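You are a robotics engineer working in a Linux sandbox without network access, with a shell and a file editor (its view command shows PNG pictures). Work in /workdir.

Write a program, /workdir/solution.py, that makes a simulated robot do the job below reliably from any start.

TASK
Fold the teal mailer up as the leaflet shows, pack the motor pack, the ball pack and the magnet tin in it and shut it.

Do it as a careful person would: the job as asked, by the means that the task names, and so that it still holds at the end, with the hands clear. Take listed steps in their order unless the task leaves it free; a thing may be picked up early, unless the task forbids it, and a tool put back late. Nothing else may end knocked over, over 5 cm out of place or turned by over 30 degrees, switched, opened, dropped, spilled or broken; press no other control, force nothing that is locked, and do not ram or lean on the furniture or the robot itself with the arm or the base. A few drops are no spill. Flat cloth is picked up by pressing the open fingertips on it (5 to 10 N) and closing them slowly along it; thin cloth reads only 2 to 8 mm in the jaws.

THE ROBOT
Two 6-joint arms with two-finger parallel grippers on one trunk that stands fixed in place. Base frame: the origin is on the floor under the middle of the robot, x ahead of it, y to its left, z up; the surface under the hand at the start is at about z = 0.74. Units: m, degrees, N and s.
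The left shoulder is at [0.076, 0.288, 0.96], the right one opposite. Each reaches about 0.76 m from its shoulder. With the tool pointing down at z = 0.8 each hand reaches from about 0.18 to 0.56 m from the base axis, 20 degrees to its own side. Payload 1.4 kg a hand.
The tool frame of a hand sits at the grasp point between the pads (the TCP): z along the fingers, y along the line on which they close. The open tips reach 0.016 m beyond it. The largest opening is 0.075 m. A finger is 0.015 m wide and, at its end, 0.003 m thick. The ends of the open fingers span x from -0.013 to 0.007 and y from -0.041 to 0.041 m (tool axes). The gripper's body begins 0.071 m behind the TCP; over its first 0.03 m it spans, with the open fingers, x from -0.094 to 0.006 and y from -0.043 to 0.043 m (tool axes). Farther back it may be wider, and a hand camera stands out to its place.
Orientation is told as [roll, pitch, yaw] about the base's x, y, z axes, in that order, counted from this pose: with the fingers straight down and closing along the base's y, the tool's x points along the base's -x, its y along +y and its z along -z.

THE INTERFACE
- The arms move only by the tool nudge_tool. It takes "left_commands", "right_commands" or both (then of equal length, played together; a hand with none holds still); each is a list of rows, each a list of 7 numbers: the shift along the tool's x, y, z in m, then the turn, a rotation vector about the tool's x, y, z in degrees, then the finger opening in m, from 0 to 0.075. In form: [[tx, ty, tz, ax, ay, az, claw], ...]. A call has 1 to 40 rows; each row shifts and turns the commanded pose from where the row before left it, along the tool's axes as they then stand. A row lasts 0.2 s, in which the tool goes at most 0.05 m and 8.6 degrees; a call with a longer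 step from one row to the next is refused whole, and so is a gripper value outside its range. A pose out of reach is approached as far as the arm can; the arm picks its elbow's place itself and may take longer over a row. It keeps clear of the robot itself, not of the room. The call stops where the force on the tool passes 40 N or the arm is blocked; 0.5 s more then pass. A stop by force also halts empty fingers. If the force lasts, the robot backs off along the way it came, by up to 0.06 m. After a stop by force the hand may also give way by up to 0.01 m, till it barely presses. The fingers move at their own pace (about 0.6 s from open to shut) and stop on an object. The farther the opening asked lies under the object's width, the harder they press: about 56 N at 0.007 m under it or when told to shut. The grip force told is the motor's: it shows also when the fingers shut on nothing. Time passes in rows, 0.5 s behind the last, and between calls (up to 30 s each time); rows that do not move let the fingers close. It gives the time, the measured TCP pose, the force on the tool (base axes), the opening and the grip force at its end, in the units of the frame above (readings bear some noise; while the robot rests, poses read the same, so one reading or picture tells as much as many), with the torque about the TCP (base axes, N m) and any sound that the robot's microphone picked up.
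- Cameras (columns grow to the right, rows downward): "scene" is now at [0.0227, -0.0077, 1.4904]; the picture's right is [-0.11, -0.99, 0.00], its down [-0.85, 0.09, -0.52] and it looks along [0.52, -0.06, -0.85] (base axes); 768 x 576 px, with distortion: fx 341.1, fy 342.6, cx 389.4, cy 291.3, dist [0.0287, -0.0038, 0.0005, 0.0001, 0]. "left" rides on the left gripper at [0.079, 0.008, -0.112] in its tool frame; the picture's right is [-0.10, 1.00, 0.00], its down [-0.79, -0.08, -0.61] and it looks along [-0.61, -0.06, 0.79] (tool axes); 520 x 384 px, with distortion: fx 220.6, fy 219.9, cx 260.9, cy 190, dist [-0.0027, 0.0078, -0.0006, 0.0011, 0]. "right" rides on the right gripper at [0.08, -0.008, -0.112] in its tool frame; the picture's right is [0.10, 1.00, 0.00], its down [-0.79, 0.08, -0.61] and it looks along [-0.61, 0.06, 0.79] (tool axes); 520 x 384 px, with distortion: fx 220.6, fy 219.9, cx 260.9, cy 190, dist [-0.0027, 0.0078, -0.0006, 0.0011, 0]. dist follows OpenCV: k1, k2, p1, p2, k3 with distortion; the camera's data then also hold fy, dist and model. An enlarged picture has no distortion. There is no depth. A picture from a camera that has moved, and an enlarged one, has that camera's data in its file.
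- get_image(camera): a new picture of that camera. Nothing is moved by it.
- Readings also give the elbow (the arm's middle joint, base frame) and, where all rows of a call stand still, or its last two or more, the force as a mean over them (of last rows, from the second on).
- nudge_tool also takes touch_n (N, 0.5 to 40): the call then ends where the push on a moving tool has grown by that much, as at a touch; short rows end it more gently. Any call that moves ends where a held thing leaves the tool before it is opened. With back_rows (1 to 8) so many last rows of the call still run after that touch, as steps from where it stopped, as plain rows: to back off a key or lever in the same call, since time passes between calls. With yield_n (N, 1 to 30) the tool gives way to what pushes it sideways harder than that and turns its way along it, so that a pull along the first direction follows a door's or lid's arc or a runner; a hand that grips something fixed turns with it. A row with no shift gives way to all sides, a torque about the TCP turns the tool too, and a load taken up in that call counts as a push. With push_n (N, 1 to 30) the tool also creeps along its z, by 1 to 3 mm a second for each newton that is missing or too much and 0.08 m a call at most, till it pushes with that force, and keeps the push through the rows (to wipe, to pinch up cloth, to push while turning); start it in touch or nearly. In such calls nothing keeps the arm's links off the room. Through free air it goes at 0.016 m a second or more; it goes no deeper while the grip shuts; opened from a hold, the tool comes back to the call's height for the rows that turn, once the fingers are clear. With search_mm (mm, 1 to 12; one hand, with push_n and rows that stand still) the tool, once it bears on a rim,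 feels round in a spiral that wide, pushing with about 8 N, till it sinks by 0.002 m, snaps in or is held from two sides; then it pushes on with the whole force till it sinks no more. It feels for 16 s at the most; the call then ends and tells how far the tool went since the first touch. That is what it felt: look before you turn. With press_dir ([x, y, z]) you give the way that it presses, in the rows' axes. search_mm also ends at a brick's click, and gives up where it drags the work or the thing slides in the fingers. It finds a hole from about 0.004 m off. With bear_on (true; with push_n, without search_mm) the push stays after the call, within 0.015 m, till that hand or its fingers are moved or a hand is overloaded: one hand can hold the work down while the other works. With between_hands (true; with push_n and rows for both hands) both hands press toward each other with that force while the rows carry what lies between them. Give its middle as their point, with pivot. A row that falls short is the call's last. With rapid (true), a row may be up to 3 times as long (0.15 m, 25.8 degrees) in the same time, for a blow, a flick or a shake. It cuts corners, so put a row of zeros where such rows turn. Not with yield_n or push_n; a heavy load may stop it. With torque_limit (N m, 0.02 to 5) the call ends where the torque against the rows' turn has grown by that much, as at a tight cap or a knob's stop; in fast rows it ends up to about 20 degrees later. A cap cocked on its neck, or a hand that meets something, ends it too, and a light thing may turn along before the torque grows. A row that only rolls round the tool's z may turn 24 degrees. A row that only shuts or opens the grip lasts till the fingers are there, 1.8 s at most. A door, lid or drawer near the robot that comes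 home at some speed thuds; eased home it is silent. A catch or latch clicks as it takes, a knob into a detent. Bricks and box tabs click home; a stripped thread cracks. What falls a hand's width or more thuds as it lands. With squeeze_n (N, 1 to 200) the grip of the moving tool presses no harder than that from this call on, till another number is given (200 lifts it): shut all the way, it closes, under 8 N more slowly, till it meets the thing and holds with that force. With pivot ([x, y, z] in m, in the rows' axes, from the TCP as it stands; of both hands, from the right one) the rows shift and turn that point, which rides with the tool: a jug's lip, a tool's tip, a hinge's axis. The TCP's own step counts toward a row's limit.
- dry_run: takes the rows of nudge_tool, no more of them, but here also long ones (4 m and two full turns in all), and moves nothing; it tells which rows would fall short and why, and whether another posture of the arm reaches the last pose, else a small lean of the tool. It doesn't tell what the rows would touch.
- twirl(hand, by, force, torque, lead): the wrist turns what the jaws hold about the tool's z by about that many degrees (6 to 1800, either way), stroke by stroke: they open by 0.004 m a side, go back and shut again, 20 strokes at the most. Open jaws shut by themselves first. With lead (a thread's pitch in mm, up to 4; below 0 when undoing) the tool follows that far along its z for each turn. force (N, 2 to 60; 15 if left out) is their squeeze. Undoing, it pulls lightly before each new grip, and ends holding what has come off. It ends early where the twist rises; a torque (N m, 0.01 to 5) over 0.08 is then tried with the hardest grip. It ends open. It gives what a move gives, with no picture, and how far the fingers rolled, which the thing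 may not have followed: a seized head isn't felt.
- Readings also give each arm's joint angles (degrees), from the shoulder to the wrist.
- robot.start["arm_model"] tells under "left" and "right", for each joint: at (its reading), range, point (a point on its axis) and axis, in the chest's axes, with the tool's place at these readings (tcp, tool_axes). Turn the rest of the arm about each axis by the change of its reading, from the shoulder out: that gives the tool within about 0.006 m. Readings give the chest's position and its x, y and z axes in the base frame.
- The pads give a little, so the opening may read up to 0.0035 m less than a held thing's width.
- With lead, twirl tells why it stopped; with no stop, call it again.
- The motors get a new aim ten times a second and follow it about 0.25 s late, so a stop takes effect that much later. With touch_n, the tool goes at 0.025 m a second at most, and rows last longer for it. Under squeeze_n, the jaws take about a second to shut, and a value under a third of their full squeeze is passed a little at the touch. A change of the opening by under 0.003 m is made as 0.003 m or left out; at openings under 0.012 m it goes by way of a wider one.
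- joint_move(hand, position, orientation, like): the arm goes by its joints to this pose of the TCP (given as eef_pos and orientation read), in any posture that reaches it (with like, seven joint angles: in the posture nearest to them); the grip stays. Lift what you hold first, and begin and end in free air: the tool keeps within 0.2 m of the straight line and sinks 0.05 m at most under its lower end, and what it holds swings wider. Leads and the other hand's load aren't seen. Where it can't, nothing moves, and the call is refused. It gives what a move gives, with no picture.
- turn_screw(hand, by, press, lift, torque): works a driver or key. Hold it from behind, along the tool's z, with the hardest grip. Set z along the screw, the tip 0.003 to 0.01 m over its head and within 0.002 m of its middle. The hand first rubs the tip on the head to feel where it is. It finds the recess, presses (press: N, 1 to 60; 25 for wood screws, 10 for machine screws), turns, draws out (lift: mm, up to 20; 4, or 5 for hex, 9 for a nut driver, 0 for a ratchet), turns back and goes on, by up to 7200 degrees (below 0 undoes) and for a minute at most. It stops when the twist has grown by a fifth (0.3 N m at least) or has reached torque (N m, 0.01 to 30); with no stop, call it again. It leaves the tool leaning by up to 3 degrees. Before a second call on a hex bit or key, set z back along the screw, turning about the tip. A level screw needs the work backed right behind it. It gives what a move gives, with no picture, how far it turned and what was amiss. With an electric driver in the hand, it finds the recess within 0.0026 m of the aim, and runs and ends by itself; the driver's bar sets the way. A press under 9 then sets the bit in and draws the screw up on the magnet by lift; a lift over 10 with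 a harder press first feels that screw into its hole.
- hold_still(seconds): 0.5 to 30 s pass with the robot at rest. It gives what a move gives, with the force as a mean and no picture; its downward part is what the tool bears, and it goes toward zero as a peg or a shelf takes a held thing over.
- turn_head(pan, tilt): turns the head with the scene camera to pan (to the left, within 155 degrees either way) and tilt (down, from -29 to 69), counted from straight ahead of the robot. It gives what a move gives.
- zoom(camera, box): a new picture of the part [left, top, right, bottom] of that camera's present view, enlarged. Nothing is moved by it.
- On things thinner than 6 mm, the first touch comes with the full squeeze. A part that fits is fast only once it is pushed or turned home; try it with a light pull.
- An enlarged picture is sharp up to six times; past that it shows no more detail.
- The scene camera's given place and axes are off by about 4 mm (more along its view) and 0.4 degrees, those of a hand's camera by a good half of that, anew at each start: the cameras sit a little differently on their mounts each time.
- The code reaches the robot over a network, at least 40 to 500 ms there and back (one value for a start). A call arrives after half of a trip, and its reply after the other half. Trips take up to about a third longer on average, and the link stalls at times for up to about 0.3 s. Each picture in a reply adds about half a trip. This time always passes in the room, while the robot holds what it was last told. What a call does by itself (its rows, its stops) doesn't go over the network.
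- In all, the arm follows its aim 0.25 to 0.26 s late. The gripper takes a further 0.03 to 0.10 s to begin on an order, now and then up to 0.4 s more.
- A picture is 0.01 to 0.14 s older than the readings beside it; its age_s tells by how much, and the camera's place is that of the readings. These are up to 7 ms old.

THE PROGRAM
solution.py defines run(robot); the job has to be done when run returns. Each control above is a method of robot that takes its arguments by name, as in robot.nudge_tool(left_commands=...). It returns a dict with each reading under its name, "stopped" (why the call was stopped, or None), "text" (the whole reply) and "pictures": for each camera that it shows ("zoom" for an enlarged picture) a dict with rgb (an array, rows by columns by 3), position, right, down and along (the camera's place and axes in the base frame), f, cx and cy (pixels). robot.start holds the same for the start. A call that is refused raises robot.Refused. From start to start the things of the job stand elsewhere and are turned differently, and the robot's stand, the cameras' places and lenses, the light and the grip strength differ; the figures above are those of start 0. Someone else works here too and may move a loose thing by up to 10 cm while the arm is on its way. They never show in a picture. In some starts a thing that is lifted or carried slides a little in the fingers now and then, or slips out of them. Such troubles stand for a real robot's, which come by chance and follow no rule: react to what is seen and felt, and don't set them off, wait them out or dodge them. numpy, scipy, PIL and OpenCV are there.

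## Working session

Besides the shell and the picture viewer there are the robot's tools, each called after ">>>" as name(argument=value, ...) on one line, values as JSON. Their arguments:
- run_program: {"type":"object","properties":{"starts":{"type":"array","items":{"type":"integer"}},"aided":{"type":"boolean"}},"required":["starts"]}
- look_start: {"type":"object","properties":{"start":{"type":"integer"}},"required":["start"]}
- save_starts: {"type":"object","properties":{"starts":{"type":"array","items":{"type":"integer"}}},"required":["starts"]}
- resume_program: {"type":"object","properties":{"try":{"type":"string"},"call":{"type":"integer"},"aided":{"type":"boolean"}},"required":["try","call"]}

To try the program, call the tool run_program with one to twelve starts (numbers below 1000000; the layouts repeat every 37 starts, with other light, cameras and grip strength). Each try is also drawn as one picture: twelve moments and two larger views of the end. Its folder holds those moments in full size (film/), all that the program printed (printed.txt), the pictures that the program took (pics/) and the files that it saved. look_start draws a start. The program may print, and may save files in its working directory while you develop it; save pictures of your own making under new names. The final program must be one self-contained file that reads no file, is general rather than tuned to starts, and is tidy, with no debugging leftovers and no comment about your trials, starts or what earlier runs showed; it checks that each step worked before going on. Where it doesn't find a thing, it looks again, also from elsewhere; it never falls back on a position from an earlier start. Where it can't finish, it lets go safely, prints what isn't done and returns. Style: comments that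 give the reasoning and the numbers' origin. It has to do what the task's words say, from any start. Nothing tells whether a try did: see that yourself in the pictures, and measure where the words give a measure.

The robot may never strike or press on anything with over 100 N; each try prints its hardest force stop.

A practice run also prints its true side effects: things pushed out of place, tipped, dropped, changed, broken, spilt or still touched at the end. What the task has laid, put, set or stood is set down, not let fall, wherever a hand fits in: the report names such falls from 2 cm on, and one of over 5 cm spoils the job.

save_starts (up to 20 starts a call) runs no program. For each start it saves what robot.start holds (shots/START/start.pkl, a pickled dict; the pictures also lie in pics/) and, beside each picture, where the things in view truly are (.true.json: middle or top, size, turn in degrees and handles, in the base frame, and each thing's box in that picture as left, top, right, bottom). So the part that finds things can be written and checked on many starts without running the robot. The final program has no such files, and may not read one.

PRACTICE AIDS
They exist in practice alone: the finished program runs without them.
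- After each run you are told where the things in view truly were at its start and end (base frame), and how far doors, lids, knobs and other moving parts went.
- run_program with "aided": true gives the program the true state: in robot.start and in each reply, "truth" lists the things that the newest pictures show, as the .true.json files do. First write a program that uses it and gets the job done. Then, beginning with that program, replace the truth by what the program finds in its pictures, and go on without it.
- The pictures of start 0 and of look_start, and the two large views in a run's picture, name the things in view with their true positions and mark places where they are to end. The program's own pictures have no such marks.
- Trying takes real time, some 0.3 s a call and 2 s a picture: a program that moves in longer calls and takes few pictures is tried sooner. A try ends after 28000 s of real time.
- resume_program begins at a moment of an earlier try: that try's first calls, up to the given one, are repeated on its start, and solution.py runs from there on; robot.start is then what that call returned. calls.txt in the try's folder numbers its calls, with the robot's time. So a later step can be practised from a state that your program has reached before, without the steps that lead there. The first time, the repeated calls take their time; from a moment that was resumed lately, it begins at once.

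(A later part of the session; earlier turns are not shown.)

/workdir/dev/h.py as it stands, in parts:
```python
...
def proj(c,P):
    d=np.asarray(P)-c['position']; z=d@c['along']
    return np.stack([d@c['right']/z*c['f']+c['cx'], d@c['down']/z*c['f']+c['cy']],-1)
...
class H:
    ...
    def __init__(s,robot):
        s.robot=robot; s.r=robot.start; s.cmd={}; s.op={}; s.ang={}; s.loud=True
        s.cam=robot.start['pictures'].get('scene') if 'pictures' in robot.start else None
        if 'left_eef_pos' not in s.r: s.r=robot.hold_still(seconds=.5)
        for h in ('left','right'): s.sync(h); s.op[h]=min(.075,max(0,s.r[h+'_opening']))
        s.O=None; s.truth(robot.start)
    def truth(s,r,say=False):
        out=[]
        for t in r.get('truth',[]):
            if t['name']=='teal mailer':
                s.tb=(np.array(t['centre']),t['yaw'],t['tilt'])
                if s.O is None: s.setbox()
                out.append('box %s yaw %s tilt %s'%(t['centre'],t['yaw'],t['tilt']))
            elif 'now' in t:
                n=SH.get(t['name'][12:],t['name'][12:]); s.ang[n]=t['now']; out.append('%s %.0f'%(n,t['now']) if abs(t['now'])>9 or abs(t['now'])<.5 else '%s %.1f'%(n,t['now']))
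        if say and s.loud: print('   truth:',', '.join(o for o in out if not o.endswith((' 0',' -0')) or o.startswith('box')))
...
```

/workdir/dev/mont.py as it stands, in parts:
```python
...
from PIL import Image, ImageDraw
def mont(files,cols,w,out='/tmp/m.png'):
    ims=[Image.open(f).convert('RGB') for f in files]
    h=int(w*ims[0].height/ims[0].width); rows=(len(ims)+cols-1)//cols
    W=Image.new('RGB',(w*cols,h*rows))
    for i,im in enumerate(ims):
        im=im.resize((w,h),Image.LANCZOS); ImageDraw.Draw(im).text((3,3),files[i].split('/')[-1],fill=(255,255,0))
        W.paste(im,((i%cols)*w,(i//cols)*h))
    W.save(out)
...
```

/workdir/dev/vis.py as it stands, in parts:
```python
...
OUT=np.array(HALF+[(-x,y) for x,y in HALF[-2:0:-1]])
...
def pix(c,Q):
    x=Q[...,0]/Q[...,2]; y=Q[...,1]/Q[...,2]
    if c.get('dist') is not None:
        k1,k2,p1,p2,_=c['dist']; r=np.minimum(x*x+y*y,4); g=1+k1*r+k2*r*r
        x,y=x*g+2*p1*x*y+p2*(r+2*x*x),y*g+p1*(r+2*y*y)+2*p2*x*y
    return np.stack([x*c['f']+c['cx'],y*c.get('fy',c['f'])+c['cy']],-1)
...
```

```bash
cd /workdir
cat > /tmp/a.py <<'E'
import pickle,numpy as np,cv2,json,glob
exec(open('dev/kin.py').read()); exec(open('dev/h.py').read()); exec(open('dev/vis.py').read())
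ims=[]
for s in range(20):
  st=pickle.load(open(f'shots/{s}/start.pkl','rb')); c=st['pictures']['scene']
  tj=json.load(open(glob.glob(f'shots/{s}/pics/*scene.true.json')[0]))['things']
  k=.33; X,Y=np.meshgrid(np.arange(-480,480,1/k),np.arange(900,120,-1/k))
  P=np.stack([Y/1000,-X/1000,.74+0*X],-1); u=pix(c,(P-c['position'])@np.c_[c['right'],c['down'],c['along']]).astype(np.float32)
  im=cv2.remap(c['rgb'],u[...,0],u[...,1],cv2.INTER_LINEAR)[...,::-1].copy()
  to=lambda p: np.int32(np.c_[(p[:,0]+480)*k,(900-p[:,1])*k])
  cv2.polylines(im,[to(OUT+[0,400])],True,(0,0,255),1)
  t=[t for t in tj if t['name']=='teal mailer']
  if t:
    t=t[0]; a=np.radians(t['yaw']+90); Rm=np.array([[np.cos(a),-np.sin(a)],[np.sin(a),np.cos(a)]])
    cv2.polylines(im,[to(OUT@Rm.T+[-t['centre'][1]*1000,t['centre'][0]*1000])],True,(0,255,255),1); print(s,t['centre'][:2],t['yaw']+90,[x['name'] for x in tj if not x['name'].startswith('teal')])
  cv2.putText(im,str(s),(3,15),0,.6,(255,0,0),2); ims.append(im)
cv2.imwrite('/tmp/m.png',np.vstack([np.hstack(ims[i*5:i*5+5]) for i in range(4)]))
E
python3 /tmp/a.py
```

```text
0 [0.476, -0.097] -20.0 ['motor pack', 'ball pack', 'magnet tin']
1 [0.441, -0.081] -37.0 ['motor pack', 'ball pack', 'magnet tin']
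2 [0.329, 0.126] 13.0 ['motor pack', 'ball pack', 'magnet tin']
3 [0.462, -0.077] -28.0 ['motor pack', 'ball pack', 'magnet tin']
4 [0.412, -0.024] -14.0 ['motor pack', 'ball pack', 'magnet tin']
5 [0.346, -0.131] -26.0 ['motor pack', 'ball pack', 'magnet tin']
6 [0.361, -0.106] 7.0 ['motor pack', 'ball pack', 'magnet tin']
7 [0.319, -0.038] 25.0 ['motor pack', 'ball pack', 'magnet tin']
8 [0.471, -0.128] 29.0 ['motor pack', 'ball pack', 'magnet tin']
9 [0.421, -0.079] -42.0 ['motor pack', 'ball pack', 'magnet tin']
10 [0.465, -0.09] 21.0 ['motor pack', 'ball pack', 'magnet tin']
11 [0.454, -0.161] -7.0 ['motor pack', 'ball pack', 'magnet tin']
12 [0.35, -0.079] 30.0 ['motor pack', 'ball pack', 'magnet tin']
13 [0.477, 0.069] 39.0 ['motor pack', 'ball pack', 'magnet tin']
14 [0.439, -0.084] 8.0 ['motor pack', 'ball pack', 'magnet tin']
15 [0.318, -0.01] 13.0 ['motor pack', 'ball pack', 'magnet tin']
16 [0.42, 0.022] 15.0 ['motor pack', 'ball pack', 'magnet tin']
17 [0.436, 0.021] -11.0 ['motor pack', 'ball pack', 'magnet tin']
18 [0.463, 0.04] -29.0 ['motor pack', 'ball pack', 'magnet tin']
19 [0.336, -0.001] 12.0 ['motor pack', 'ball pack', 'magnet tin']
```

View /tmp/m.png

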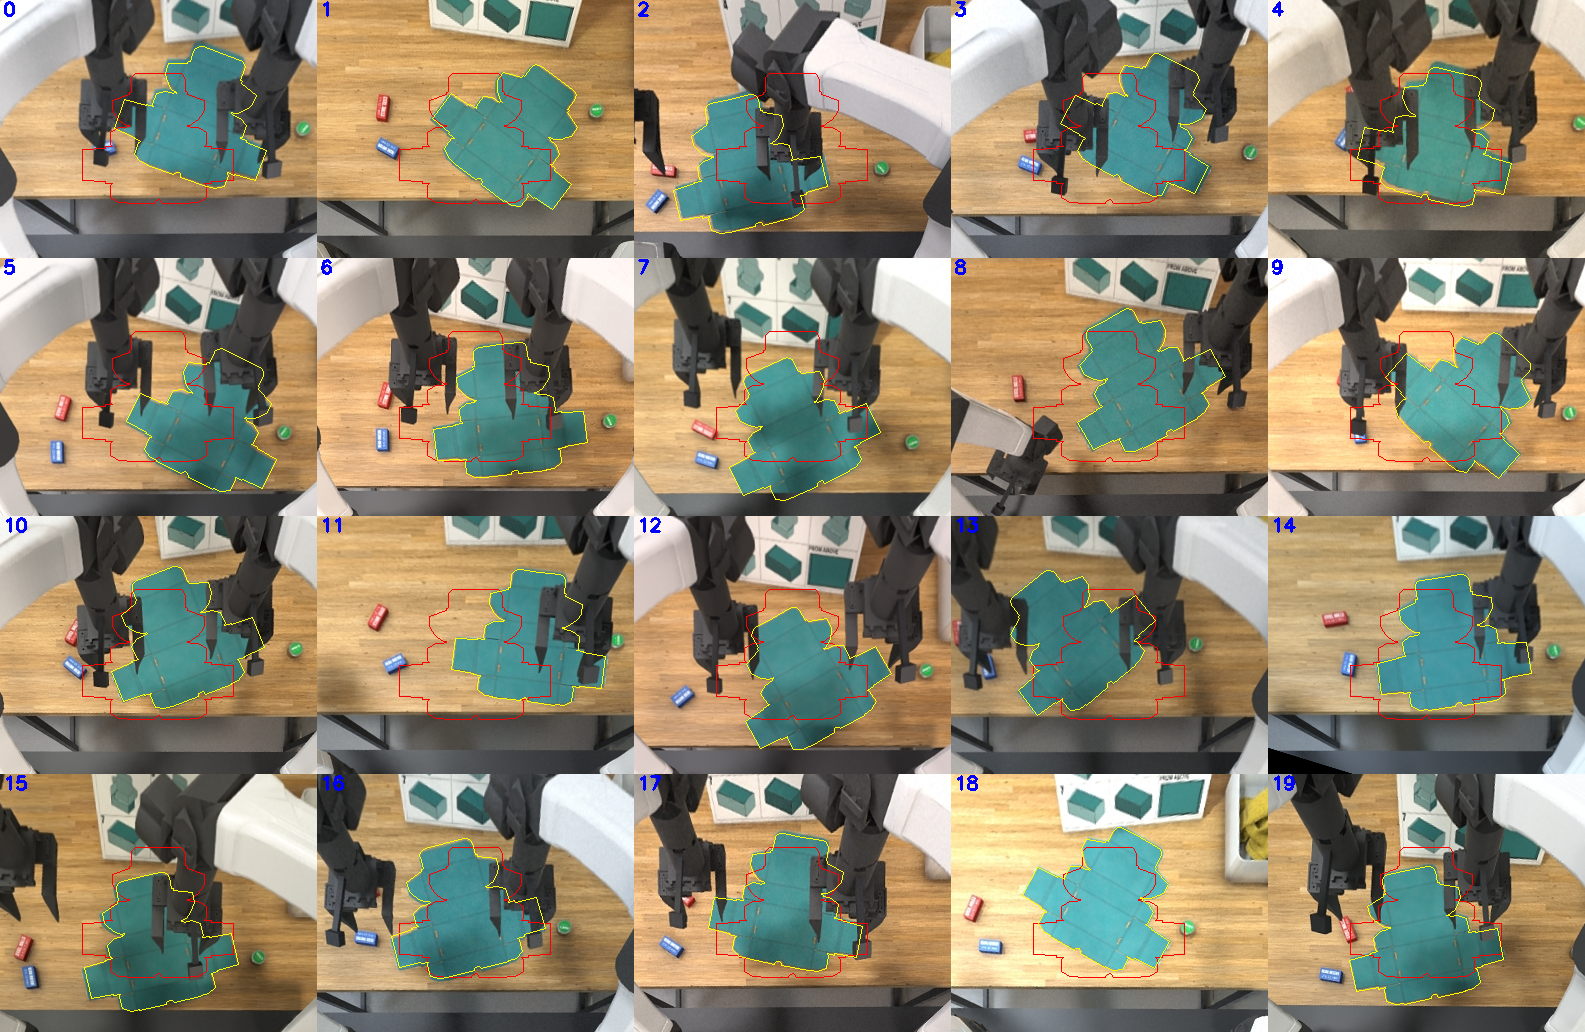

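```bash
cd /workdir; mkdir -p src; cat > src/a_geo.py <<'E'
import cv2
import numpy as np
from scipy.ndimage import map_coordinates
from scipy.spatial.transform import Rotation

EX, EY, EZ = np.eye(3)
HANDS = ('left', 'right')
DOWN = np.diag([-1., 1., -1.])   # tool axes at roll = pitch = yaw = 0
TIP = 16.                        # the fingertips end this far beyond the TCP
TABLE = 740.                     # height of the table top in the base frame


def unit(v):
    v = np.asarray(v, float)
    return v / np.linalg.norm(v)


def sind(a):
    return np.sin(np.radians(a))


def cosd(a):
    return np.cos(np.radians(a))


def turn(rotvec):
    """Rotation matrix of a rotation vector in degrees."""
    return cv2.Rodrigues(np.radians(np.asarray(rotvec, float)))[0]


def rotvec(R):
    return np.degrees(Rotation.from_matrix(R).as_rotvec())


def frame(R=np.eye(3), p=(0, 0, 0)):
    T = np.eye(4)
    T[:3, :3], T[:3, 3] = R, p
    return T


def hinge(axis, point, angle):
    R = turn(np.asarray(axis, float) * angle)
    return frame(R, point - R @ point)


def twist(x):
    """Frame of three shifts and a rotation vector."""
    return frame(turn(x[3:]), x[:3])


def inv(T):
    return frame(T[:3, :3].T, -T[:3, :3].T @ T[:3, 3])


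def place(T, points):
    return np.asarray(points, float) @ T[:3, :3].T + T[:3, 3]


def between(A, B, t):
    return frame(turn(rotvec(B[:3, :3] @ A[:3, :3].T) * t) @ A[:3, :3], A[:3, 3] + (B[:3, 3] - A[:3, 3]) * t)


def apart(A, B):
    """Distance and angle between two frames."""
    return np.linalg.norm(B[:3, 3] - A[:3, 3]), np.linalg.norm(rotvec(B[:3, :3] @ A[:3, :3].T))


class Arm:
    """Kinematics of one arm. Its frames are those of the fingertips, in mm, with z = 0 on the table."""
    JOINTS = [0, 1, 3, 4, 5, 6]   # the third of the seven joints is fixed

    def __init__(self, start, name):
        model, chest = start['arm_model'][name], np.array(start['chest position']) * 1000 - TABLE * EZ
        self.name = name
        self.at = np.array(model['at'])[self.JOINTS]
        self.limits = np.array(model['range'])[self.JOINTS]
        self.points = np.array(model['point'])[self.JOINTS] * 1000 + chest
        self.axes = np.array([unit(model['axis'][j]) for j in self.JOINTS])
        R = Rotation.from_matrix(np.array(model['tool_axes']).T).as_matrix()
        self.tool = frame(R, np.array(model['tcp']) * 1000 + chest + TIP * R[:, 2])
        self.error = np.zeros(18)   # joint offsets, shoulder mount, camera mount

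    def links(self, q, error=None):
        """Frames that carry each link from the model's posture to q; with error, as the arm truly stands."""
        T = np.eye(4)
        if error is not None:
            q = q + error[:6]
            T = frame(p=self.points[0]) @ twist(error[6:12]) @ frame(p=-self.points[0])
        out = []
        for axis, point, angle in zip(self.axes, self.points, q - self.at):
            T = T @ hinge(axis, point, angle)
            out.append(T)
        return np.array(out)

    def tip(self, q, error=None):
        return self.links(q, error)[-1] @ self.tool

    def jacobian(self, q, error=None):
        """Tip frame, and its shift (mm) and turn (degrees) per degree of each joint."""
        L = self.links(q, error)
        T = L[-1] @ self.tool
        axes = np.einsum('nij,nj->ni', L[:, :3, :3], self.axes)
        points = np.einsum('nij,nj->ni', L[:, :3, :3], self.points) + L[:, :3, 3]
        return T, np.r_[np.radians(np.cross(axes, T[:3, 3] - points)).T, axes.T]

    def solve(self, goal, q, error=None, margin=1.):
        """Joint angles near q for a tip frame, and what is left of the way (mm; a degree counts as 3)."""
        weight = np.array([1, 1, 1, 3, 3, 3.])
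        for _ in range(40):
            T, J = self.jacobian(q, error)
            miss = np.r_[goal[:3, 3] - T[:3, 3], rotvec(goal[:3, :3] @ T[:3, :3].T)] * weight
            if np.linalg.norm(miss) < .05:
                break
            J = J * weight[:, None]
            step = np.linalg.solve(J.T @ J + .02 * np.eye(6), J.T @ miss)
            q = np.clip(q + step * min(1, 20 / np.abs(step).max()), self.limits[:, 0] + margin, self.limits[:, 1] - margin)
        return q, np.linalg.norm(miss)

    def joints(self, reply):
        return np.array(reply[self.name + '_joint angles'])[self.JOINTS]

    def read(self, reply):
        """Tip frame as the motors tell it."""
        R = Rotation.from_euler('xyz', reply[self.name + '_orientation'], degrees=True).as_matrix() @ DOWN
        return frame(R, np.array(reply[self.name + '_eef_pos']) * 1000 - TABLE * EZ + TIP * R[:, 2])


def row(A, B, gap):
    """The nudge_tool row that takes the commanded tip frame from A to B."""
    D = frame(p=TIP * EZ) @ inv(A) @ B @ frame(p=-TIP * EZ)
    return [*(D[:3, 3] / 1000).tolist(), *rotvec(D[:3, :3]).tolist(), float(np.clip(gap / 1000, 0, .075))]
E
cat > dev/e4.py <<'E'
def run(robot):
    import pickle
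    rng=np.random.default_rng(2); arms={h:Arm(robot.start,h) for h in HANDS}; r=robot.start
    cmd={h:arms[h].read(r) for h in HANDS}; qc={h:arms[h].joints(r) for h in HANDS}; log=[]
    def ori(lean,az,spin):
        return turn(np.array([-sind(az),cosd(az),0])*-lean)@turn(EZ*spin)@DOWN
    def jm(h,T):
        nonlocal r
        r=robot.joint_move(hand=h,position=((T[:3,3]-TIP*T[:3,2]+TABLE*EZ)/1000).tolist(),orientation=Rotation.from_matrix(T[:3,:3]@DOWN).as_euler('xyz',degrees=True).tolist()); cmd[h]=T
        qc[h]=arms[h].solve(T,arms[h].joints(r))[0]
    def go(h,T,tag,step=20):
        nonlocal r
        d,a=apart(cmd[h],T); n=int(max(d/step,a/7))+1; Ts=[between(cmd[h],T,i/n) for i in range(n+1)]
        r=robot.nudge_tool(**{h+'_commands':[row(A,B,0) for A,B in zip(Ts,Ts[1:])]}); cmd[h]=T
        q0=qc[h]; qc[h]=arms[h].solve(T,arms[h].joints(r))[0]
        if r['stopped'] or 'out of reach' in r['text']:
            print(tag,r['stopped'],[l for l in r['text'].split('\n') if 'reach' in l]); cmd[h]=arms[h].read(r); return False
        r1=r; r=robot.hold_still(seconds=.6)
        log.append((tag,h,q0,qc[h],T,{k:v for k,v in r1.items() if k!='pictures'},{k:v for k,v in r.items() if k!='pictures'})); return True
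    park={'left':frame(DOWN,[250,420,240]),'right':frame(DOWN,[250,-420,240])}
    for h in HANDS: jm(h,park[h])
    for h,sg in (('left',1),('right',-1)):
        for k in range(7):
            while 1:
                R=ori(rng.uniform(0,40),-sg*rng.uniform(0,90),rng.uniform(-70,70)-sg*30); p=np.array([rng.uniform(360,470),sg*rng.uniform(20,100),40])
                if arms[h].solve(frame(R,p),np.array([20,40,80,40,90,0.]),margin=8)[1]<.1: break
            try: jm(h,frame(R,p+EZ*30))
            except robot.Refused: continue
            for i in range(3): go(h,frame(R,p+rng.uniform(-12,12,3)),'air')
            ok=all(go(h,frame(R,p+[dx,dy,z-40]),'press',10) for dx,dy,z in ((0,0,15),(0,0,0),(0,0,-5),(0,0,-10),(10,0,-10),(-10,0,-10),(0,10,-10),(0,-10,-10),(0,0,-5)))
            go(h,frame(R,p+EZ*30),'up')
        jm(h,park[h])
    dry=[]
    home={'left':frame(DOWN,[350,200,150]),'right':frame(DOWN,[350,-200,150])}
    for h in HANDS: jm(h,home[h])
    for k in range(400):
        rows={};Q={}
        for h,sg in (('left',1),('right',-1)):
            while 1:
                R=ori(rng.uniform(0,65),-sg*rng.uniform(-20,110),rng.uniform(-110,110)-sg*30)
                p=np.array([rng.uniform(230,480) if k%2 else rng.uniform(200,330),sg*rng.uniform(-60,150),rng.uniform(0,150)])
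                if k%4==0 and h=='left' or k%4==2 and h=='right': R,p=DOWN,np.array([300,sg*400,200.])
                q,e=arms[h].solve(frame(R,p),qc[h],margin=8)
                if e<.1: break
            Q[h]=[qc[h]+(q-qc[h])*i/30 for i in range(31)]; Ts=[arms[h].tip(x) for x in Q[h]]
            rows[h+'_commands']=[row(A,B,0) for A,B in zip(Ts,Ts[1:])]
        try: t=robot.dry_run(**rows)['text']
        except robot.Refused as ex: t='refused '+str(ex)
        dry.append((Q,t))
        if k<8: print(k,t[:400])
    pickle.dump(dict(log=log,dry=dry,start={k:v for k,v in robot.start.items() if k!='pictures'}),open('e4.pkl','wb'))
E
cat src/a_geo.py dev/e4.py > solution.py
```

```text
(no output)
```

>>> run_program(starts=[16])

```text
start 16: the program ran to its end; ended at 440 s after 760 calls; force stops 2, the hardest at 40 N; side effects: none; picture: runs/020_start16/film.png
truly, at the start (base frame, m): teal mailer middle [0.42, 0.022, 0.741], turned -75.0 degrees; motor pack middle [0.406, 0.326, 0.749], turned 81.0 degrees; teal mailer inside top [0.424, 0.023, 0.743], turned -75.0 degrees; ball pack middle [0.538, 0.325, 0.748], turned 117.0 degrees; magnet tin middle [0.438, -0.264, 0.748], turned 77.0 degrees; teal mailer left inner wall middle [0.368, 0.215, 0.741], turned to 0.0 degrees (shut 90.0, open 0.0); teal mailer right front ear middle [0.37, -0.114, 0.741], turned to -0.0 degrees (shut 90.0, open 0.0); teal mailer left wall top middle [0.377, 0.181, 0.741], turned to 0.0 degrees (shut 90.0, open 0.0); teal mailer front wall middle [0.338, 0.0, 0.741], turned to 0.0 degrees (shut 90.0, open 0.0); teal mailer left outer wall middle [0.386, 0.148, 0.741], turned to -0.0 degrees (shut 90.0, open 0.0); teal mailer left front ear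 middle [0.308, 0.115, 0.741], turned to -0.0 degrees (shut 90.0, open 0.0); teal mailer right outer wall middle [0.454, -0.103, 0.741], turned to -0.0 degrees (shut 90.0, open 0.0); teal mailer right wall top middle [0.463, -0.137, 0.741], turned to 0.0 degrees (shut 90.0, open 0.0); teal mailer left back ear middle [0.47, 0.159, 0.741], turned to 0.0 degrees (shut 90.0, open 0.0); teal mailer right inner wall middle [0.472, -0.17, 0.741], turned to 0.0 degrees (shut 90.0, open 0.0); teal mailer right back ear middle [0.533, -0.07, 0.741], turned to 0.0 degrees (shut 90.0, open 0.0)
truly, at the end (base frame, m): teal mailer middle [0.465, 0.044, 0.742], turned -73.0 degrees; motor pack middle [0.406, 0.326, 0.749], turned 81.0 degrees; teal mailer inside top [0.469, 0.045, 0.743], turned -73.0 degrees; ball pack middle [0.538, 0.325, 0.748], turned 117.0 degrees; magnet tin middle [0.438, -0.264, 0.748], turned 77.0 degrees; teal mailer left inner wall middle [0.406, 0.234, 0.742], turned to 0.0 degrees (shut 90.0, open 0.0); teal mailer left wall top middle [0.416, 0.202, 0.742], turned to 0.0 degrees (shut 90.0, open 0.0); teal mailer left front ear middle [0.349, 0.133, 0.742], turned to 0.1 degrees (shut 90.0, open 0.0); teal mailer left outer wall middle [0.426, 0.168, 0.742], turned to 0.0 degrees (shut 90.0, open 0.0); teal mailer right front ear middle [0.42, -0.094, 0.742], turned to -0.0 degrees (shut 90.0, open 0.0); teal mailer left back ear middle [0.51, 0.182, 0.742], turned to 0.1 degrees (shut 90.0, open 0.0); teal mailer right inner wall middle [0.524, -0.146, 0.742], turned to 0.1 degrees (shut 90.0, open 0.0); teal mailer right wall top middle [0.514, -0.113, 0.742], turned to 0.6 degrees (shut 90.0, open 0.0); teal mailer front wall middle [0.383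, 0.019, 0.742], turned to 0.2 degrees (shut 90.0, open 0.0); teal mailer right outer wall middle [0.503, -0.08, 0.742], turned to 0.0 degrees (shut 90.0, open 0.0); teal mailer back wall middle [0.547, 0.069, 0.742], turned to -0.0 degrees (shut 90.0, open 0.0)
truly, parts that move: teal mailer left inner wall turns from 90 (shut) to 0 (open) degrees: 0 at the start, 0 to 0 on the way, 0 at the end; teal mailer right front ear turns from 90 (shut) to 0 (open) degrees: -0 at the start, -0.2 to 0.5 on the way, -0 at the end; teal mailer left wall top turns from 90 (shut) to 0 (open) degrees: 0 at the start, 0 to 0 on the way, 0 at the end; teal mailer front wall turns from 90 (shut) to 0 (open) degrees: 0 at the start, 0 to 0.2 on the way, 0.2 at the end; teal mailer left outer wall turns from 90 (shut) to 0 (open) degrees: -0 at the start, -0 to 0.3 on the way, 0 at the end; teal mailer left front ear turns from 90 (shut) to 0 (open) degrees: -0 at the start, -0 to 0.1 on the way, 0.1 at the end; teal mailer right outer wall turns from 90 (shut) to 0 (open) degrees: -0 at the start, -0.1 to 0.4 on the way, 0 at the end; teal mailer right wall top turns from 90 (shut) to 0 (open) degrees: 0 at the start, -0.1 to 0.7 on the way, 0.6 at the end
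press stopped in row 2 (left hand): the force on the tool passed its limit at 40 N (the readings are from after the stop); the commanded pose is now the measured one []
press stopped in row 2 (right hand): the force on the tool passed its limit at 40 N (the readings are from after the stop); the commanded pose is now the measured one []
0 every row is in reach
1 right hand would fall short: row 27, 28, 29 (row 27: the arm would meet the robot's body; short by 0.009 m and 2.0 degrees; no clear posture reaches the last pose from here; it does with the tool turned by [-12.0, 8.0, -4.0] degrees about the base axes)
2 every row is in reach
3 every row is in reach
4 right hand would fall short: row 21, 22, 23, 24, 25, 26, 27, 28, 29, 30 (row 21: the arm would meet the robot's body; short by 0.004 m and 1.0 degrees; no clear posture reaches the last pose from here; it does with the tool turned by [4.0, 29.0, 7.0] degrees about the base axes)
5 every row is in reach
6 every row is in reach
7 left hand would fall short: row 26, 27, 28, 29, 30 (row 26: the arm would meet the robot's body; short by 0.01 m and 2.0 degrees; no clear posture reaches the last pose from here; it does with the tool turned by [-17.0, 19.0, -16.0] degrees about the base axes)
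```

```bash
cd /workdir; cat > /tmp/a.py <<'E'
import pickle,re,collections
exec(open('src/a_geo.py').read())
np.set_printoptions(precision=2,suppress=True,linewidth=200)
d=pickle.load(open('runs/020_start16/e4.pkl','rb')); arms={h:Arm(d['start'],h) for h in HANDS}
for h in HANDS:
  a=arms[h]; E=[];Tq=[];tags=[];D=[];E1=[]
  for tag,hh,q0,qc,T,r1,r in d['log']:
    if hh!=h: continue
    q=a.joints(r); Tr,J=a.jacobian(q); Tm=a.read(r)
    e=np.linalg.solve(J,np.r_[T[:3,3]-Tm[:3,3],rotvec(T[:3,:3]@Tm[:3,:3].T)])
    F=np.array(r[h+'_mean force']); M=np.array(r[h+'_ft_torque'])+np.cross(-TIP*Tr[:3,2]/1000,F)
    tau=np.degrees(J[:3].T@F)/1000+J[3:].T@M
    E.append(e);Tq.append(tau);tags.append(tag);D.append(qc-q0);E1.append(qc-a.joints(r1))
    if len(E)<28 and h=='left': print(tag,'dq',(qc-q0).round(1),'e',e,'tau',tau,'F',F,'err',Tm[:3,3]-T[:3,3])
  E,Tq,tags,D=map(np.array,(E,Tq,tags,D))
  for j in range(6):
    A=np.c_[E[:,j],np.ones(len(E))]; x=np.linalg.lstsq(A,Tq[:,j],rcond=None)[0]; k=(tags!='press')&(np.abs(D[:,j])>1)
    y=np.linalg.lstsq(np.c_[np.sign(D[k,j]),np.ones(k.sum())],E[k,j],rcond=None)[0]
    print(h,j,'K Nm/deg %.3f off %.2f res %.3f'%(*x,np.std(Tq[:,j]-A@x)),' air lag %.2f bias %.2f res %.2f'%(*y,np.std(E[k,j]-np.sign(D[k,j])*y[0])))
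print(collections.Counter(m for Q,t in d['dry'] for m in re.findall(r'\(row \d+: ([^;]*);',t)))
E
python3 /tmp/a.py
```

```text
air dq [ 0.5  6.3  0.4 -6.7  0.1  0.5] e [-0.03  0.01  0.2  -0.13  0.24  0.12] tau [-0.15  0.25  0.91  0.62  0.07 -0.12] F [-1.93  2.01  0.53] err [ 0.18 -1.2   0.95]
air dq [-0.5 -4.2  3.8  0.4 -0.1 -0.5] e [ 0.04  0.04 -0.14  0.04  0.08 -0.  ] tau [-0.01 -0.09 -0.79 -0.59  0.02  0.1 ] F [ 2.05 -1.58 -0.87] err [-0.54  0.39 -0.23]
air dq [ 0.9 -0.2 -0.3  0.6  0.2  0.9] e [ 0.13 -0.02 -0.2   0.31  0.27  0.28] tau [-0.19  0.16 -0.4  -0.42  0.12  0.01] F [ 1.66 -0.57 -1.26] err [-0.04  0.22 -0.69]
press dq [-0.9  4.9 -0.1 -4.8 -0.2 -0.9] e [-0.06  0.12 -0.07 -0.04  0.11 -0.2 ] tau [ 0.13  0.14  0.88  0.65 -0.07 -0.01] F [-2.41  1.21  1.06] err [-0.63 -0.65  0.57]
press dq [-0.   2.1  0.6 -2.7 -0.   0. ] e [ 0.05  0.9  -0.08 -0.86  0.66  0.05] tau [-0.17 -4.73 -1.6   0.69 -0.32 -0.04] F [-2.52  2.42 15.12] err [-1.93 -0.87  5.56]
press dq [ 0.   0.7  0.1 -0.9  0.  -0. ] e [ 0.12  1.27  0.38 -2.03  1.03  0.06] tau [-0.61 -7.83 -3.18  0.79 -0.4   0.  ] F [-2.11  3.44 24.23] err [-2.66 -1.2   9.44]
press dq [ 0.   0.8  0.1 -0.9  0.   0. ] e [ 0.14  1.52  0.35 -2.74  1.13  0.13] tau [ -0.98 -10.03  -4.51   0.67  -0.41  -0.  ] F [-0.93  3.85 30.3 ] err [-4.79 -0.05 10.82]
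press dq [-0.8  1.3 -2.6  1.2 -0.1 -0.8] e [ 0.14  1.44  0.52 -4.39  2.57  0.15] tau [-0.65 -9.95 -4.09  1.07 -0.64  0.01] F [-2.26  3.69 30.3 ] err [-12.76  -0.48  12.16]
press dq [ 1.6 -2.6  5.1 -2.4  0.3  1.6] e [ 0.36  1.42  0.7  -1.66  0.41  0.73] tau [ -1.76 -10.18  -5.08   0.14  -0.02  -0.12] F [ 1.27  5.11 29.95] err [ 3.23 -0.37 10.99]
press dq [-2.1  0.5 -0.9  0.4 -0.4 -2.1] e [ 0.07  1.45  0.62 -1.6   3.27 -0.17] tau [-0.12 -9.5  -4.24  0.52 -0.91  0.07] F [-2.43  2.26 28.69] err [-2.88 -9.86 13.1 ]
press dq [ 2.5  1.7 -3.3  1.6  0.5  2.5] e [ 0.46  1.48  0.34 -3.78 -0.04  0.94] tau [ -1.86 -10.14  -4.05   1.12   0.03  -0.19] F [-0.88  6.83 31.21] err [-5.55  8.1   9.98]
press dq [-1.2 -1.6  1.5  0.1 -0.2 -1.2] e [ 0.25  1.28  0.29 -1.88  1.32  0.47] tau [-0.69 -8.47 -4.4   0.12 -0.38  0.02] F [ 0.51  1.98 24.49] err [-2.68 -0.98  9.35]
up dq [-0.  -9.6 -4.6 14.2 -0.  -0. ] e [ 0.17  0.21 -0.4   0.21  0.49  0.3 ] tau [-0.04  0.53  0.44  0.11  0.04 -0.07] F [-0.14  0.41 -1.29] err [-1.18  0.47 -0.03]
air dq [ 0.9  2.3  3.9 -6.3  0.2  0.9] e [ 0.08  0.05  0.3  -0.32  0.16  0.08] tau [-0.19 -0.35 -0.02  0.15 -0.05  0.  ] F [-0.32  0.74  1.2 ] err [ 0.8  -0.17  1.64]
air dq [-2.2  2.6 -3.6  1.3 -0.6 -2.2] e [ 0.04  0.15 -0.2   0.21 -0.07 -0.11] tau [ 0.22  0.2   0.93  0.65 -0.1  -0.09] F [-2.86  1.16  0.68] err [0.36 0.36 0.36]
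air dq [ 0.8 -0.4 -1.7  2.   0.2  0.8] e [ 0.18 -0.11  0.01  0.12  0.18  0.17] tau [-0.12  0.28  0.23  0.04  0.08 -0.05] F [-0.13  0.46 -0.68] err [ 0.61  0.73 -0.55]
press dq [ 0.5  1.8  4.7 -6.6  0.1  0.5] e [ 0.11  0.15 -0.04 -0.13  0.25  0.08] tau [-0.14 -0.67 -0.46 -0.14 -0.04  0.01] F [0.34 0.17 1.41] err [-0.23  0.21  1.1 ]
press dq [-0.   2.   0.4 -2.4 -0.  -0. ] e [ 0.24  0.86  0.07 -1.12  0.75  0.09] tau [-0.99 -5.15 -1.72  0.51 -0.41 -0.  ] F [-2.44  4.19 14.48] err [-1.12  0.11  6.71]
press dq [ 0.   0.7  0.1 -0.8  0.   0. ] e [ 0.38  1.21  0.36 -2.01  1.2   0.12] tau [-1.8  -7.89 -2.37  0.93 -0.59 -0.07] F [-4.4   7.65 22.43] err [-1.63  0.04 10.42]
press dq [ 0.   0.7  0.1 -0.8  0.   0. ] e [ 0.46  1.5   0.71 -2.93  1.66  0.21] tau [ -3.28 -11.32  -4.78   0.29  -0.42   0.02] F [-1.2   9.53 29.87] err [-2.25 -0.44 14.02]
press dq [-0.6  1.5 -3.1  1.6 -0.1 -0.6] e [ 0.44  1.7   0.15 -4.2   2.63  0.06] tau [ -2.51 -10.36  -3.36   1.21  -0.76   0.02] F [-4.59  9.38 28.91] err [-11.46   0.29  14.27]
press dq [ 1.2 -3.   6.1 -3.2  0.3  1.1] e [ 0.67  1.53  0.65 -0.9   1.22  0.58] tau [ -4.11 -11.    -4.94  -0.09  -0.22  -0.04] F [ 0.44 11.07 28.78] err [ 6.7  -1.24 14.54]
press dq [-1.8  0.8 -1.7  1.1 -0.5 -1.8] e [ 0.27  1.24  0.61 -1.45  3.56 -0.51] tau [-0.99 -8.45 -2.96  0.58 -1.03  0.03] F [-4.32  5.37 23.32] err [-1.32 -8.84 15.4 ]
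press dq [ 2.5  1.3 -2.7  0.9  0.6  2.4] e [ 0.75  1.52  0.83 -3.97  0.61  0.81] tau [ -4.32 -10.97  -3.73   1.06  -0.06  -0.12] F [-2.65 13.26 30.3 ] err [-2.92  6.13 12.71]
press dq [-1.2 -1.4  1.3  0.3 -0.3 -1.2] e [ 0.36  0.92  0.82 -2.05  1.59 -0.  ] tau [-1.85 -7.69 -3.71 -0.13 -0.41  0.11] F [ 0.24  4.74 19.5 ] err [-0.45 -1.97 10.74]
up dq [-0.  -9.1 -3.8 12.9 -0.   0. ] e [ 0.1   0.07 -0.3   0.19  0.49  0.12] tau [-0.16  0.56  0.34  0.03  0.08 -0.02] F [ 0.16  0.34 -1.39] err [-1.17 -0.14 -0.19]
air dq [-0.9  3.7  0.7 -4.4 -0.1 -0.9] e [-0.03  0.03  0.35 -0.51  0.15 -0.23] tau [-0.05  0.41  1.23  1.09 -0.01  0.15] F [-3.79  2.16  0.76] err [-0.64 -0.56  1.68]
left 0 K Nm/deg -5.022 off -0.03 res 0.470  air lag 0.02 bias -0.02 res 0.10
left 1 K Nm/deg -6.195 off -0.28 res 1.244  air lag 0.09 bias -0.01 res 0.21
left 2 K Nm/deg -3.660 off -1.11 res 1.429  air lag 0.13 bias -0.09 res 0.28
left 3 K Nm/deg -0.272 off -0.02 res 0.526  air lag 0.25 bias 0.02 res 0.21
left 4 K Nm/deg -0.260 off -0.04 res 0.123  air lag 0.13 bias -0.32 res 0.00
left 5 K Nm/deg -0.193 off -0.00 res 0.083  air lag 0.10 bias -0.04 res 0.08
right 0 K Nm/deg -3.514 off 0.09 res 0.508  air lag 0.02 bias 0.05 res 0.09
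right 1 K Nm/deg -5.851 off -0.60 res 1.716  air lag 0.19 bias 0.04 res 0.25
right 2 K Nm/deg -3.312 off -0.90 res 1.282  air lag 0.05 bias -0.16 res 0.22
right 3 K Nm/deg -0.256 off 0.12 res 0.437  air lag 0.13 bias 0.10 res 0.24
right 4 K Nm/deg -0.269 off 0.02 res 0.095  air lag 0.12 bias -0.12 res 0.00
right 5 K Nm/deg -0.207 off -0.00 res 0.066  air lag 0.12 bias -0.06 res 0.16
Counter({"the arm would meet the robot's body": 54, 'the arm would meet the other arm': 42})
```

```bash
cd /workdir; cat > /tmp/a.py <<'E'
import pickle,re,collections
exec(open('src/a_geo.py').read())
from scipy.spatial import cKDTree
np.set_printoptions(precision=0,suppress=True,linewidth=200)
d=pickle.load(open('runs/020_start16/e4.pkl','rb')); arms={h:Arm(d['start'],h) for h in HANDS}
a=arms['left']; print(place(inv(a.tool),a.points))
names=['up','fore','w1','w2','motor','body','cam','fing']
def skel(h,q):
    a=arms[h]; L=a.links(q); P=np.einsum('nij,nj->ni',L[:,:3,:3],a.points)+L[:,:3,3]; T=L[-1]@a.tool
    seg=lambda A,B,n=8:np.linspace(A,B,n)
    t=lambda *p:place(T,p)
    j5=t(-44,0,-183)
    return [seg(P[1],P[2]),seg(P[2],P[3],12),seg(P[3],j5),seg(j5,P[4],3),seg(t(-44,0,-160),t(-44,0,-105)),np.r_[seg(t(-84,-33,-95),t(-4,-33,-95)),seg(t(-84,33,-95),t(-4,33,-95))],seg(t(0,0,-100),t(85,0,-137)),np.r_[seg(t(0,0,0),t(-5,0,-70)),seg(t(0,0,0),t(-80,0,-66))]]
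evb=[];eva=[]
for Q,t in d['dry']:
    m=re.findall(r'(left|right) hand would fall short.*?\(row (\d+): ([^;]*);',t)
    if m:
        h,r,why=min(m,key=lambda x:int(x[1])); r=int(r)
        q={k:(Q[k][r]+Q[k][r-1])/2 for k in HANDS}
        if 'body' in why:
            S=skel(h,q[h]); i=[np.argmin(np.hypot(s[:,0],s[:,1])) for s in S]
            evb.append([np.hypot(*s[k,:2]) for s,k in zip(S,i)]); j=np.argmin(np.array(evb[-1])-[45,45,40,35,30,10,15,3])
            if len(evb)<30: print('body',h,names[j],S[j][i[j]],np.array(evb[-1]))
        else:
            A,B=skel('left',q['left']),skel('right',q['right'])
            D=np.array([[np.linalg.norm(x[:,None]-y,axis=2).min() for y in B] for x in A]); R=np.array([45,45,40,35,30,10,15,3])
            C=D-R[:,None]-R; i,j=np.unravel_index(C.argmin(),C.shape); eva.append(D); print('arm',names[i],names[j],'%.0f %.0f'%(D[i,j],C[i,j]),end=' | ')
ok=[];okb=[]
for Q,t in d['dry']:
    if 'every' in t:
        A,B=skel('left',Q['left'][-1]),skel('right',Q['right'][-1]); R=np.array([45,45,40,35,30,10,15,3])
        D=np.array([[np.linalg.norm(x[:,None]-y,axis=2).min() for y in B] for x in A]); C=D-R[:,None]-R; i,j=np.unravel_index(C.argmin(),C.shape); ok.append((round(C.min()),names[i],names[j]))
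        for S in A,B:
            v=np.array([np.hypot(s[:,0],s[:,1]).min() for s in S])-R; okb.append((round(v.min()),names[v.argmin()]))
print('\n',sorted(ok)[:25]); print(sorted(okb)[:25])
E
python3 /tmp/a.py
```

```text
[[ 268.   78.   17.]
 [ 248.   73.  -24.]
 [ 199.   61. -283.]
 [ -44.    0. -256.]
 [ -82.  -10. -182.]
 [ -44.   -0. -147.]]
body right cam [134.   7. 139.] [254. 219. 220. 229. 237. 223. 134. 241.]
body right cam [108. -82. 134.] [274. 210. 210. 211. 223. 219. 135. 240.]
body left fore [165.  90. 383.] [196. 188. 229. 237. 250. 250. 177. 276.]
body right cam [177. -54.  79.] [251. 240. 250. 260. 274. 280. 185. 296.]
arm body body 28 8 | body right w1 [152. -77. 183.] [231. 181. 171. 170. 179. 170. 227. 213.]
body right cam [109. -42. 131.] [278. 204. 203. 203. 215. 214. 116. 228.]
body left cam [173. 116.  89.] [282. 242. 241. 244. 257. 258. 209. 293.]
arm body body 29 9 | body left fore [141.  43. 338.] [159. 147. 183. 199. 216. 240. 176. 268.]
arm body body 19 -1 | arm w2 body 61 16 | arm cam w2 46 -4 | body left fore [185. 146. 334.] [243. 236. 242. 249. 265. 274. 219. 307.]
body right cam [177. -84.  90.] [253. 251. 271. 287. 291. 252. 196. 274.]
body right cam [174. -44. 116.] [267. 266. 273. 293. 297. 273. 180. 287.]
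arm cam w2 33 -17 | body right cam [ 172. -103.  125.] [260. 252. 277. 282. 293. 280. 200. 302.]
arm body body 41 21 | body right w1 [135. -71. 214.] [255. 172. 153. 151. 160. 156. 199. 200.]
arm w2 fore 92 12 | body right cam [115.  -5. 130.] [262. 157. 157. 157. 174. 200. 115. 221.]
body left fore [163.  79. 305.] [258. 181. 181. 181. 189. 164. 244. 198.]
arm fore w2 91 11 | body left fore [162.  76. 378.] [212. 179. 201. 214. 229. 233. 154. 257.]
arm body body 51 31 | body right w1 [123. -60. 201.] [236. 143. 137. 134. 153. 171. 213. 215.]
body left cam [148. 111. 127.] [257. 239. 252. 256. 267. 255. 185. 281.]
arm w2 w2 90 20 | arm w2 cam 59 9 | arm w2 fore 105 25 | arm w2 w2 80 10 | arm w2 w2 98 28 | body right cam [ 176. -134.  123.] [292. 264. 269. 280. 292. 285. 221. 314.]
body left fore [137.  36. 355.] [166. 142. 181. 181. 188. 170. 190. 209.]
arm w2 fore 115 35 | arm w2 w2 86 16 | arm body motor 52 12 | body left cam [180.  13.  81.] [254. 254. 254. 262. 271. 259. 180. 284.]
body right w1 [ 171. -109.  172.] [231. 214. 203. 203. 206. 176. 260. 206.]
body right fore [151. -49. 339.] [183. 159. 181. 186. 199. 194. 178. 233.]
body left cam [162. 140. 131.] [288. 286. 310. 320. 323. 285. 214. 301.]
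arm w1 w2 88 13 | arm body w2 66 21 | body left cam [174.  89.  47.] [236. 230. 238. 250. 262. 257. 196. 286.]
body right up [  94. -289.  254.] [304. 319. 373. 377. 344. 292. 276. 268.]
arm w2 body 50 5 | body right fore [ 180. -134.  303.] [269. 224. 225. 231. 243. 241. 229. 280.]
body left fore [126.  40. 315.] [185. 133. 134. 134. 150. 171. 204. 215.]
body right fore [167. -96. 393.] [218. 193. 221. 228. 241. 239. 179. 269.]
arm w1 cam 53 -2 | arm body cam 11 -14 | arm w2 body 72 27 | arm body w1 57 7 | arm w2 body 74 29 | arm w2 body 73 28 | arm w2 body 63 18 | arm cam w2 49 -1 | arm body w1 70 20 | arm w2 w2 91 21 | arm cam cam 36 6 | arm w2 w2 94 24 | arm w1 body 66 16 | 
 [(-69, 'fore', 'fore'), (-69, 'motor', 'fore'), (-64, 'w1', 'w2'), (-59, 'fore', 'fore'), (-52, 'w1', 'w1'), (-49, 'fore', 'w2'), (-49, 'w2', 'w1'), (-42, 'fore', 'fore'), (-41, 'w2', 'body'), (-40, 'w1', 'w1'), (-31, 'w2', 'cam'), (-27, 'motor', 'cam'), (-23, 'body', 'motor'), (-21, 'w2', 'w1'), (-20, 'motor', 'fing'), (-16, 'w2', 'w1'), (-14, 'cam', 'body'), (-10, 'body', 'body'), (1, 'body', 'w1'), (2, 'fing', 'body'), (4, 'cam', 'cam'), (5, 'body', 'w2'), (7, 'body', 'w2'), (12, 'body', 'fing'), (13, 'body', 'body')]
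[(34, 'cam'), (38, 'w1'), (45, 'w1'), (67, 'fore'), (69, 'w2'), (74, 'cam'), (81, 'w2'), (82, 'fore'), (84, 'fore'), (90, 'fore'), (93, 'fore'), (93, 'fore'), (95, 'cam'), (95, 'cam'), (101, 'cam'), (102, 'fore'), (103, 'cam'), (103, 'cam'), (103, 'w1'), (112, 'cam'), (113, 'fore'), (114, 'fore'), (114, 'w2'), (115, 'cam'), (115, 'fore')]
```

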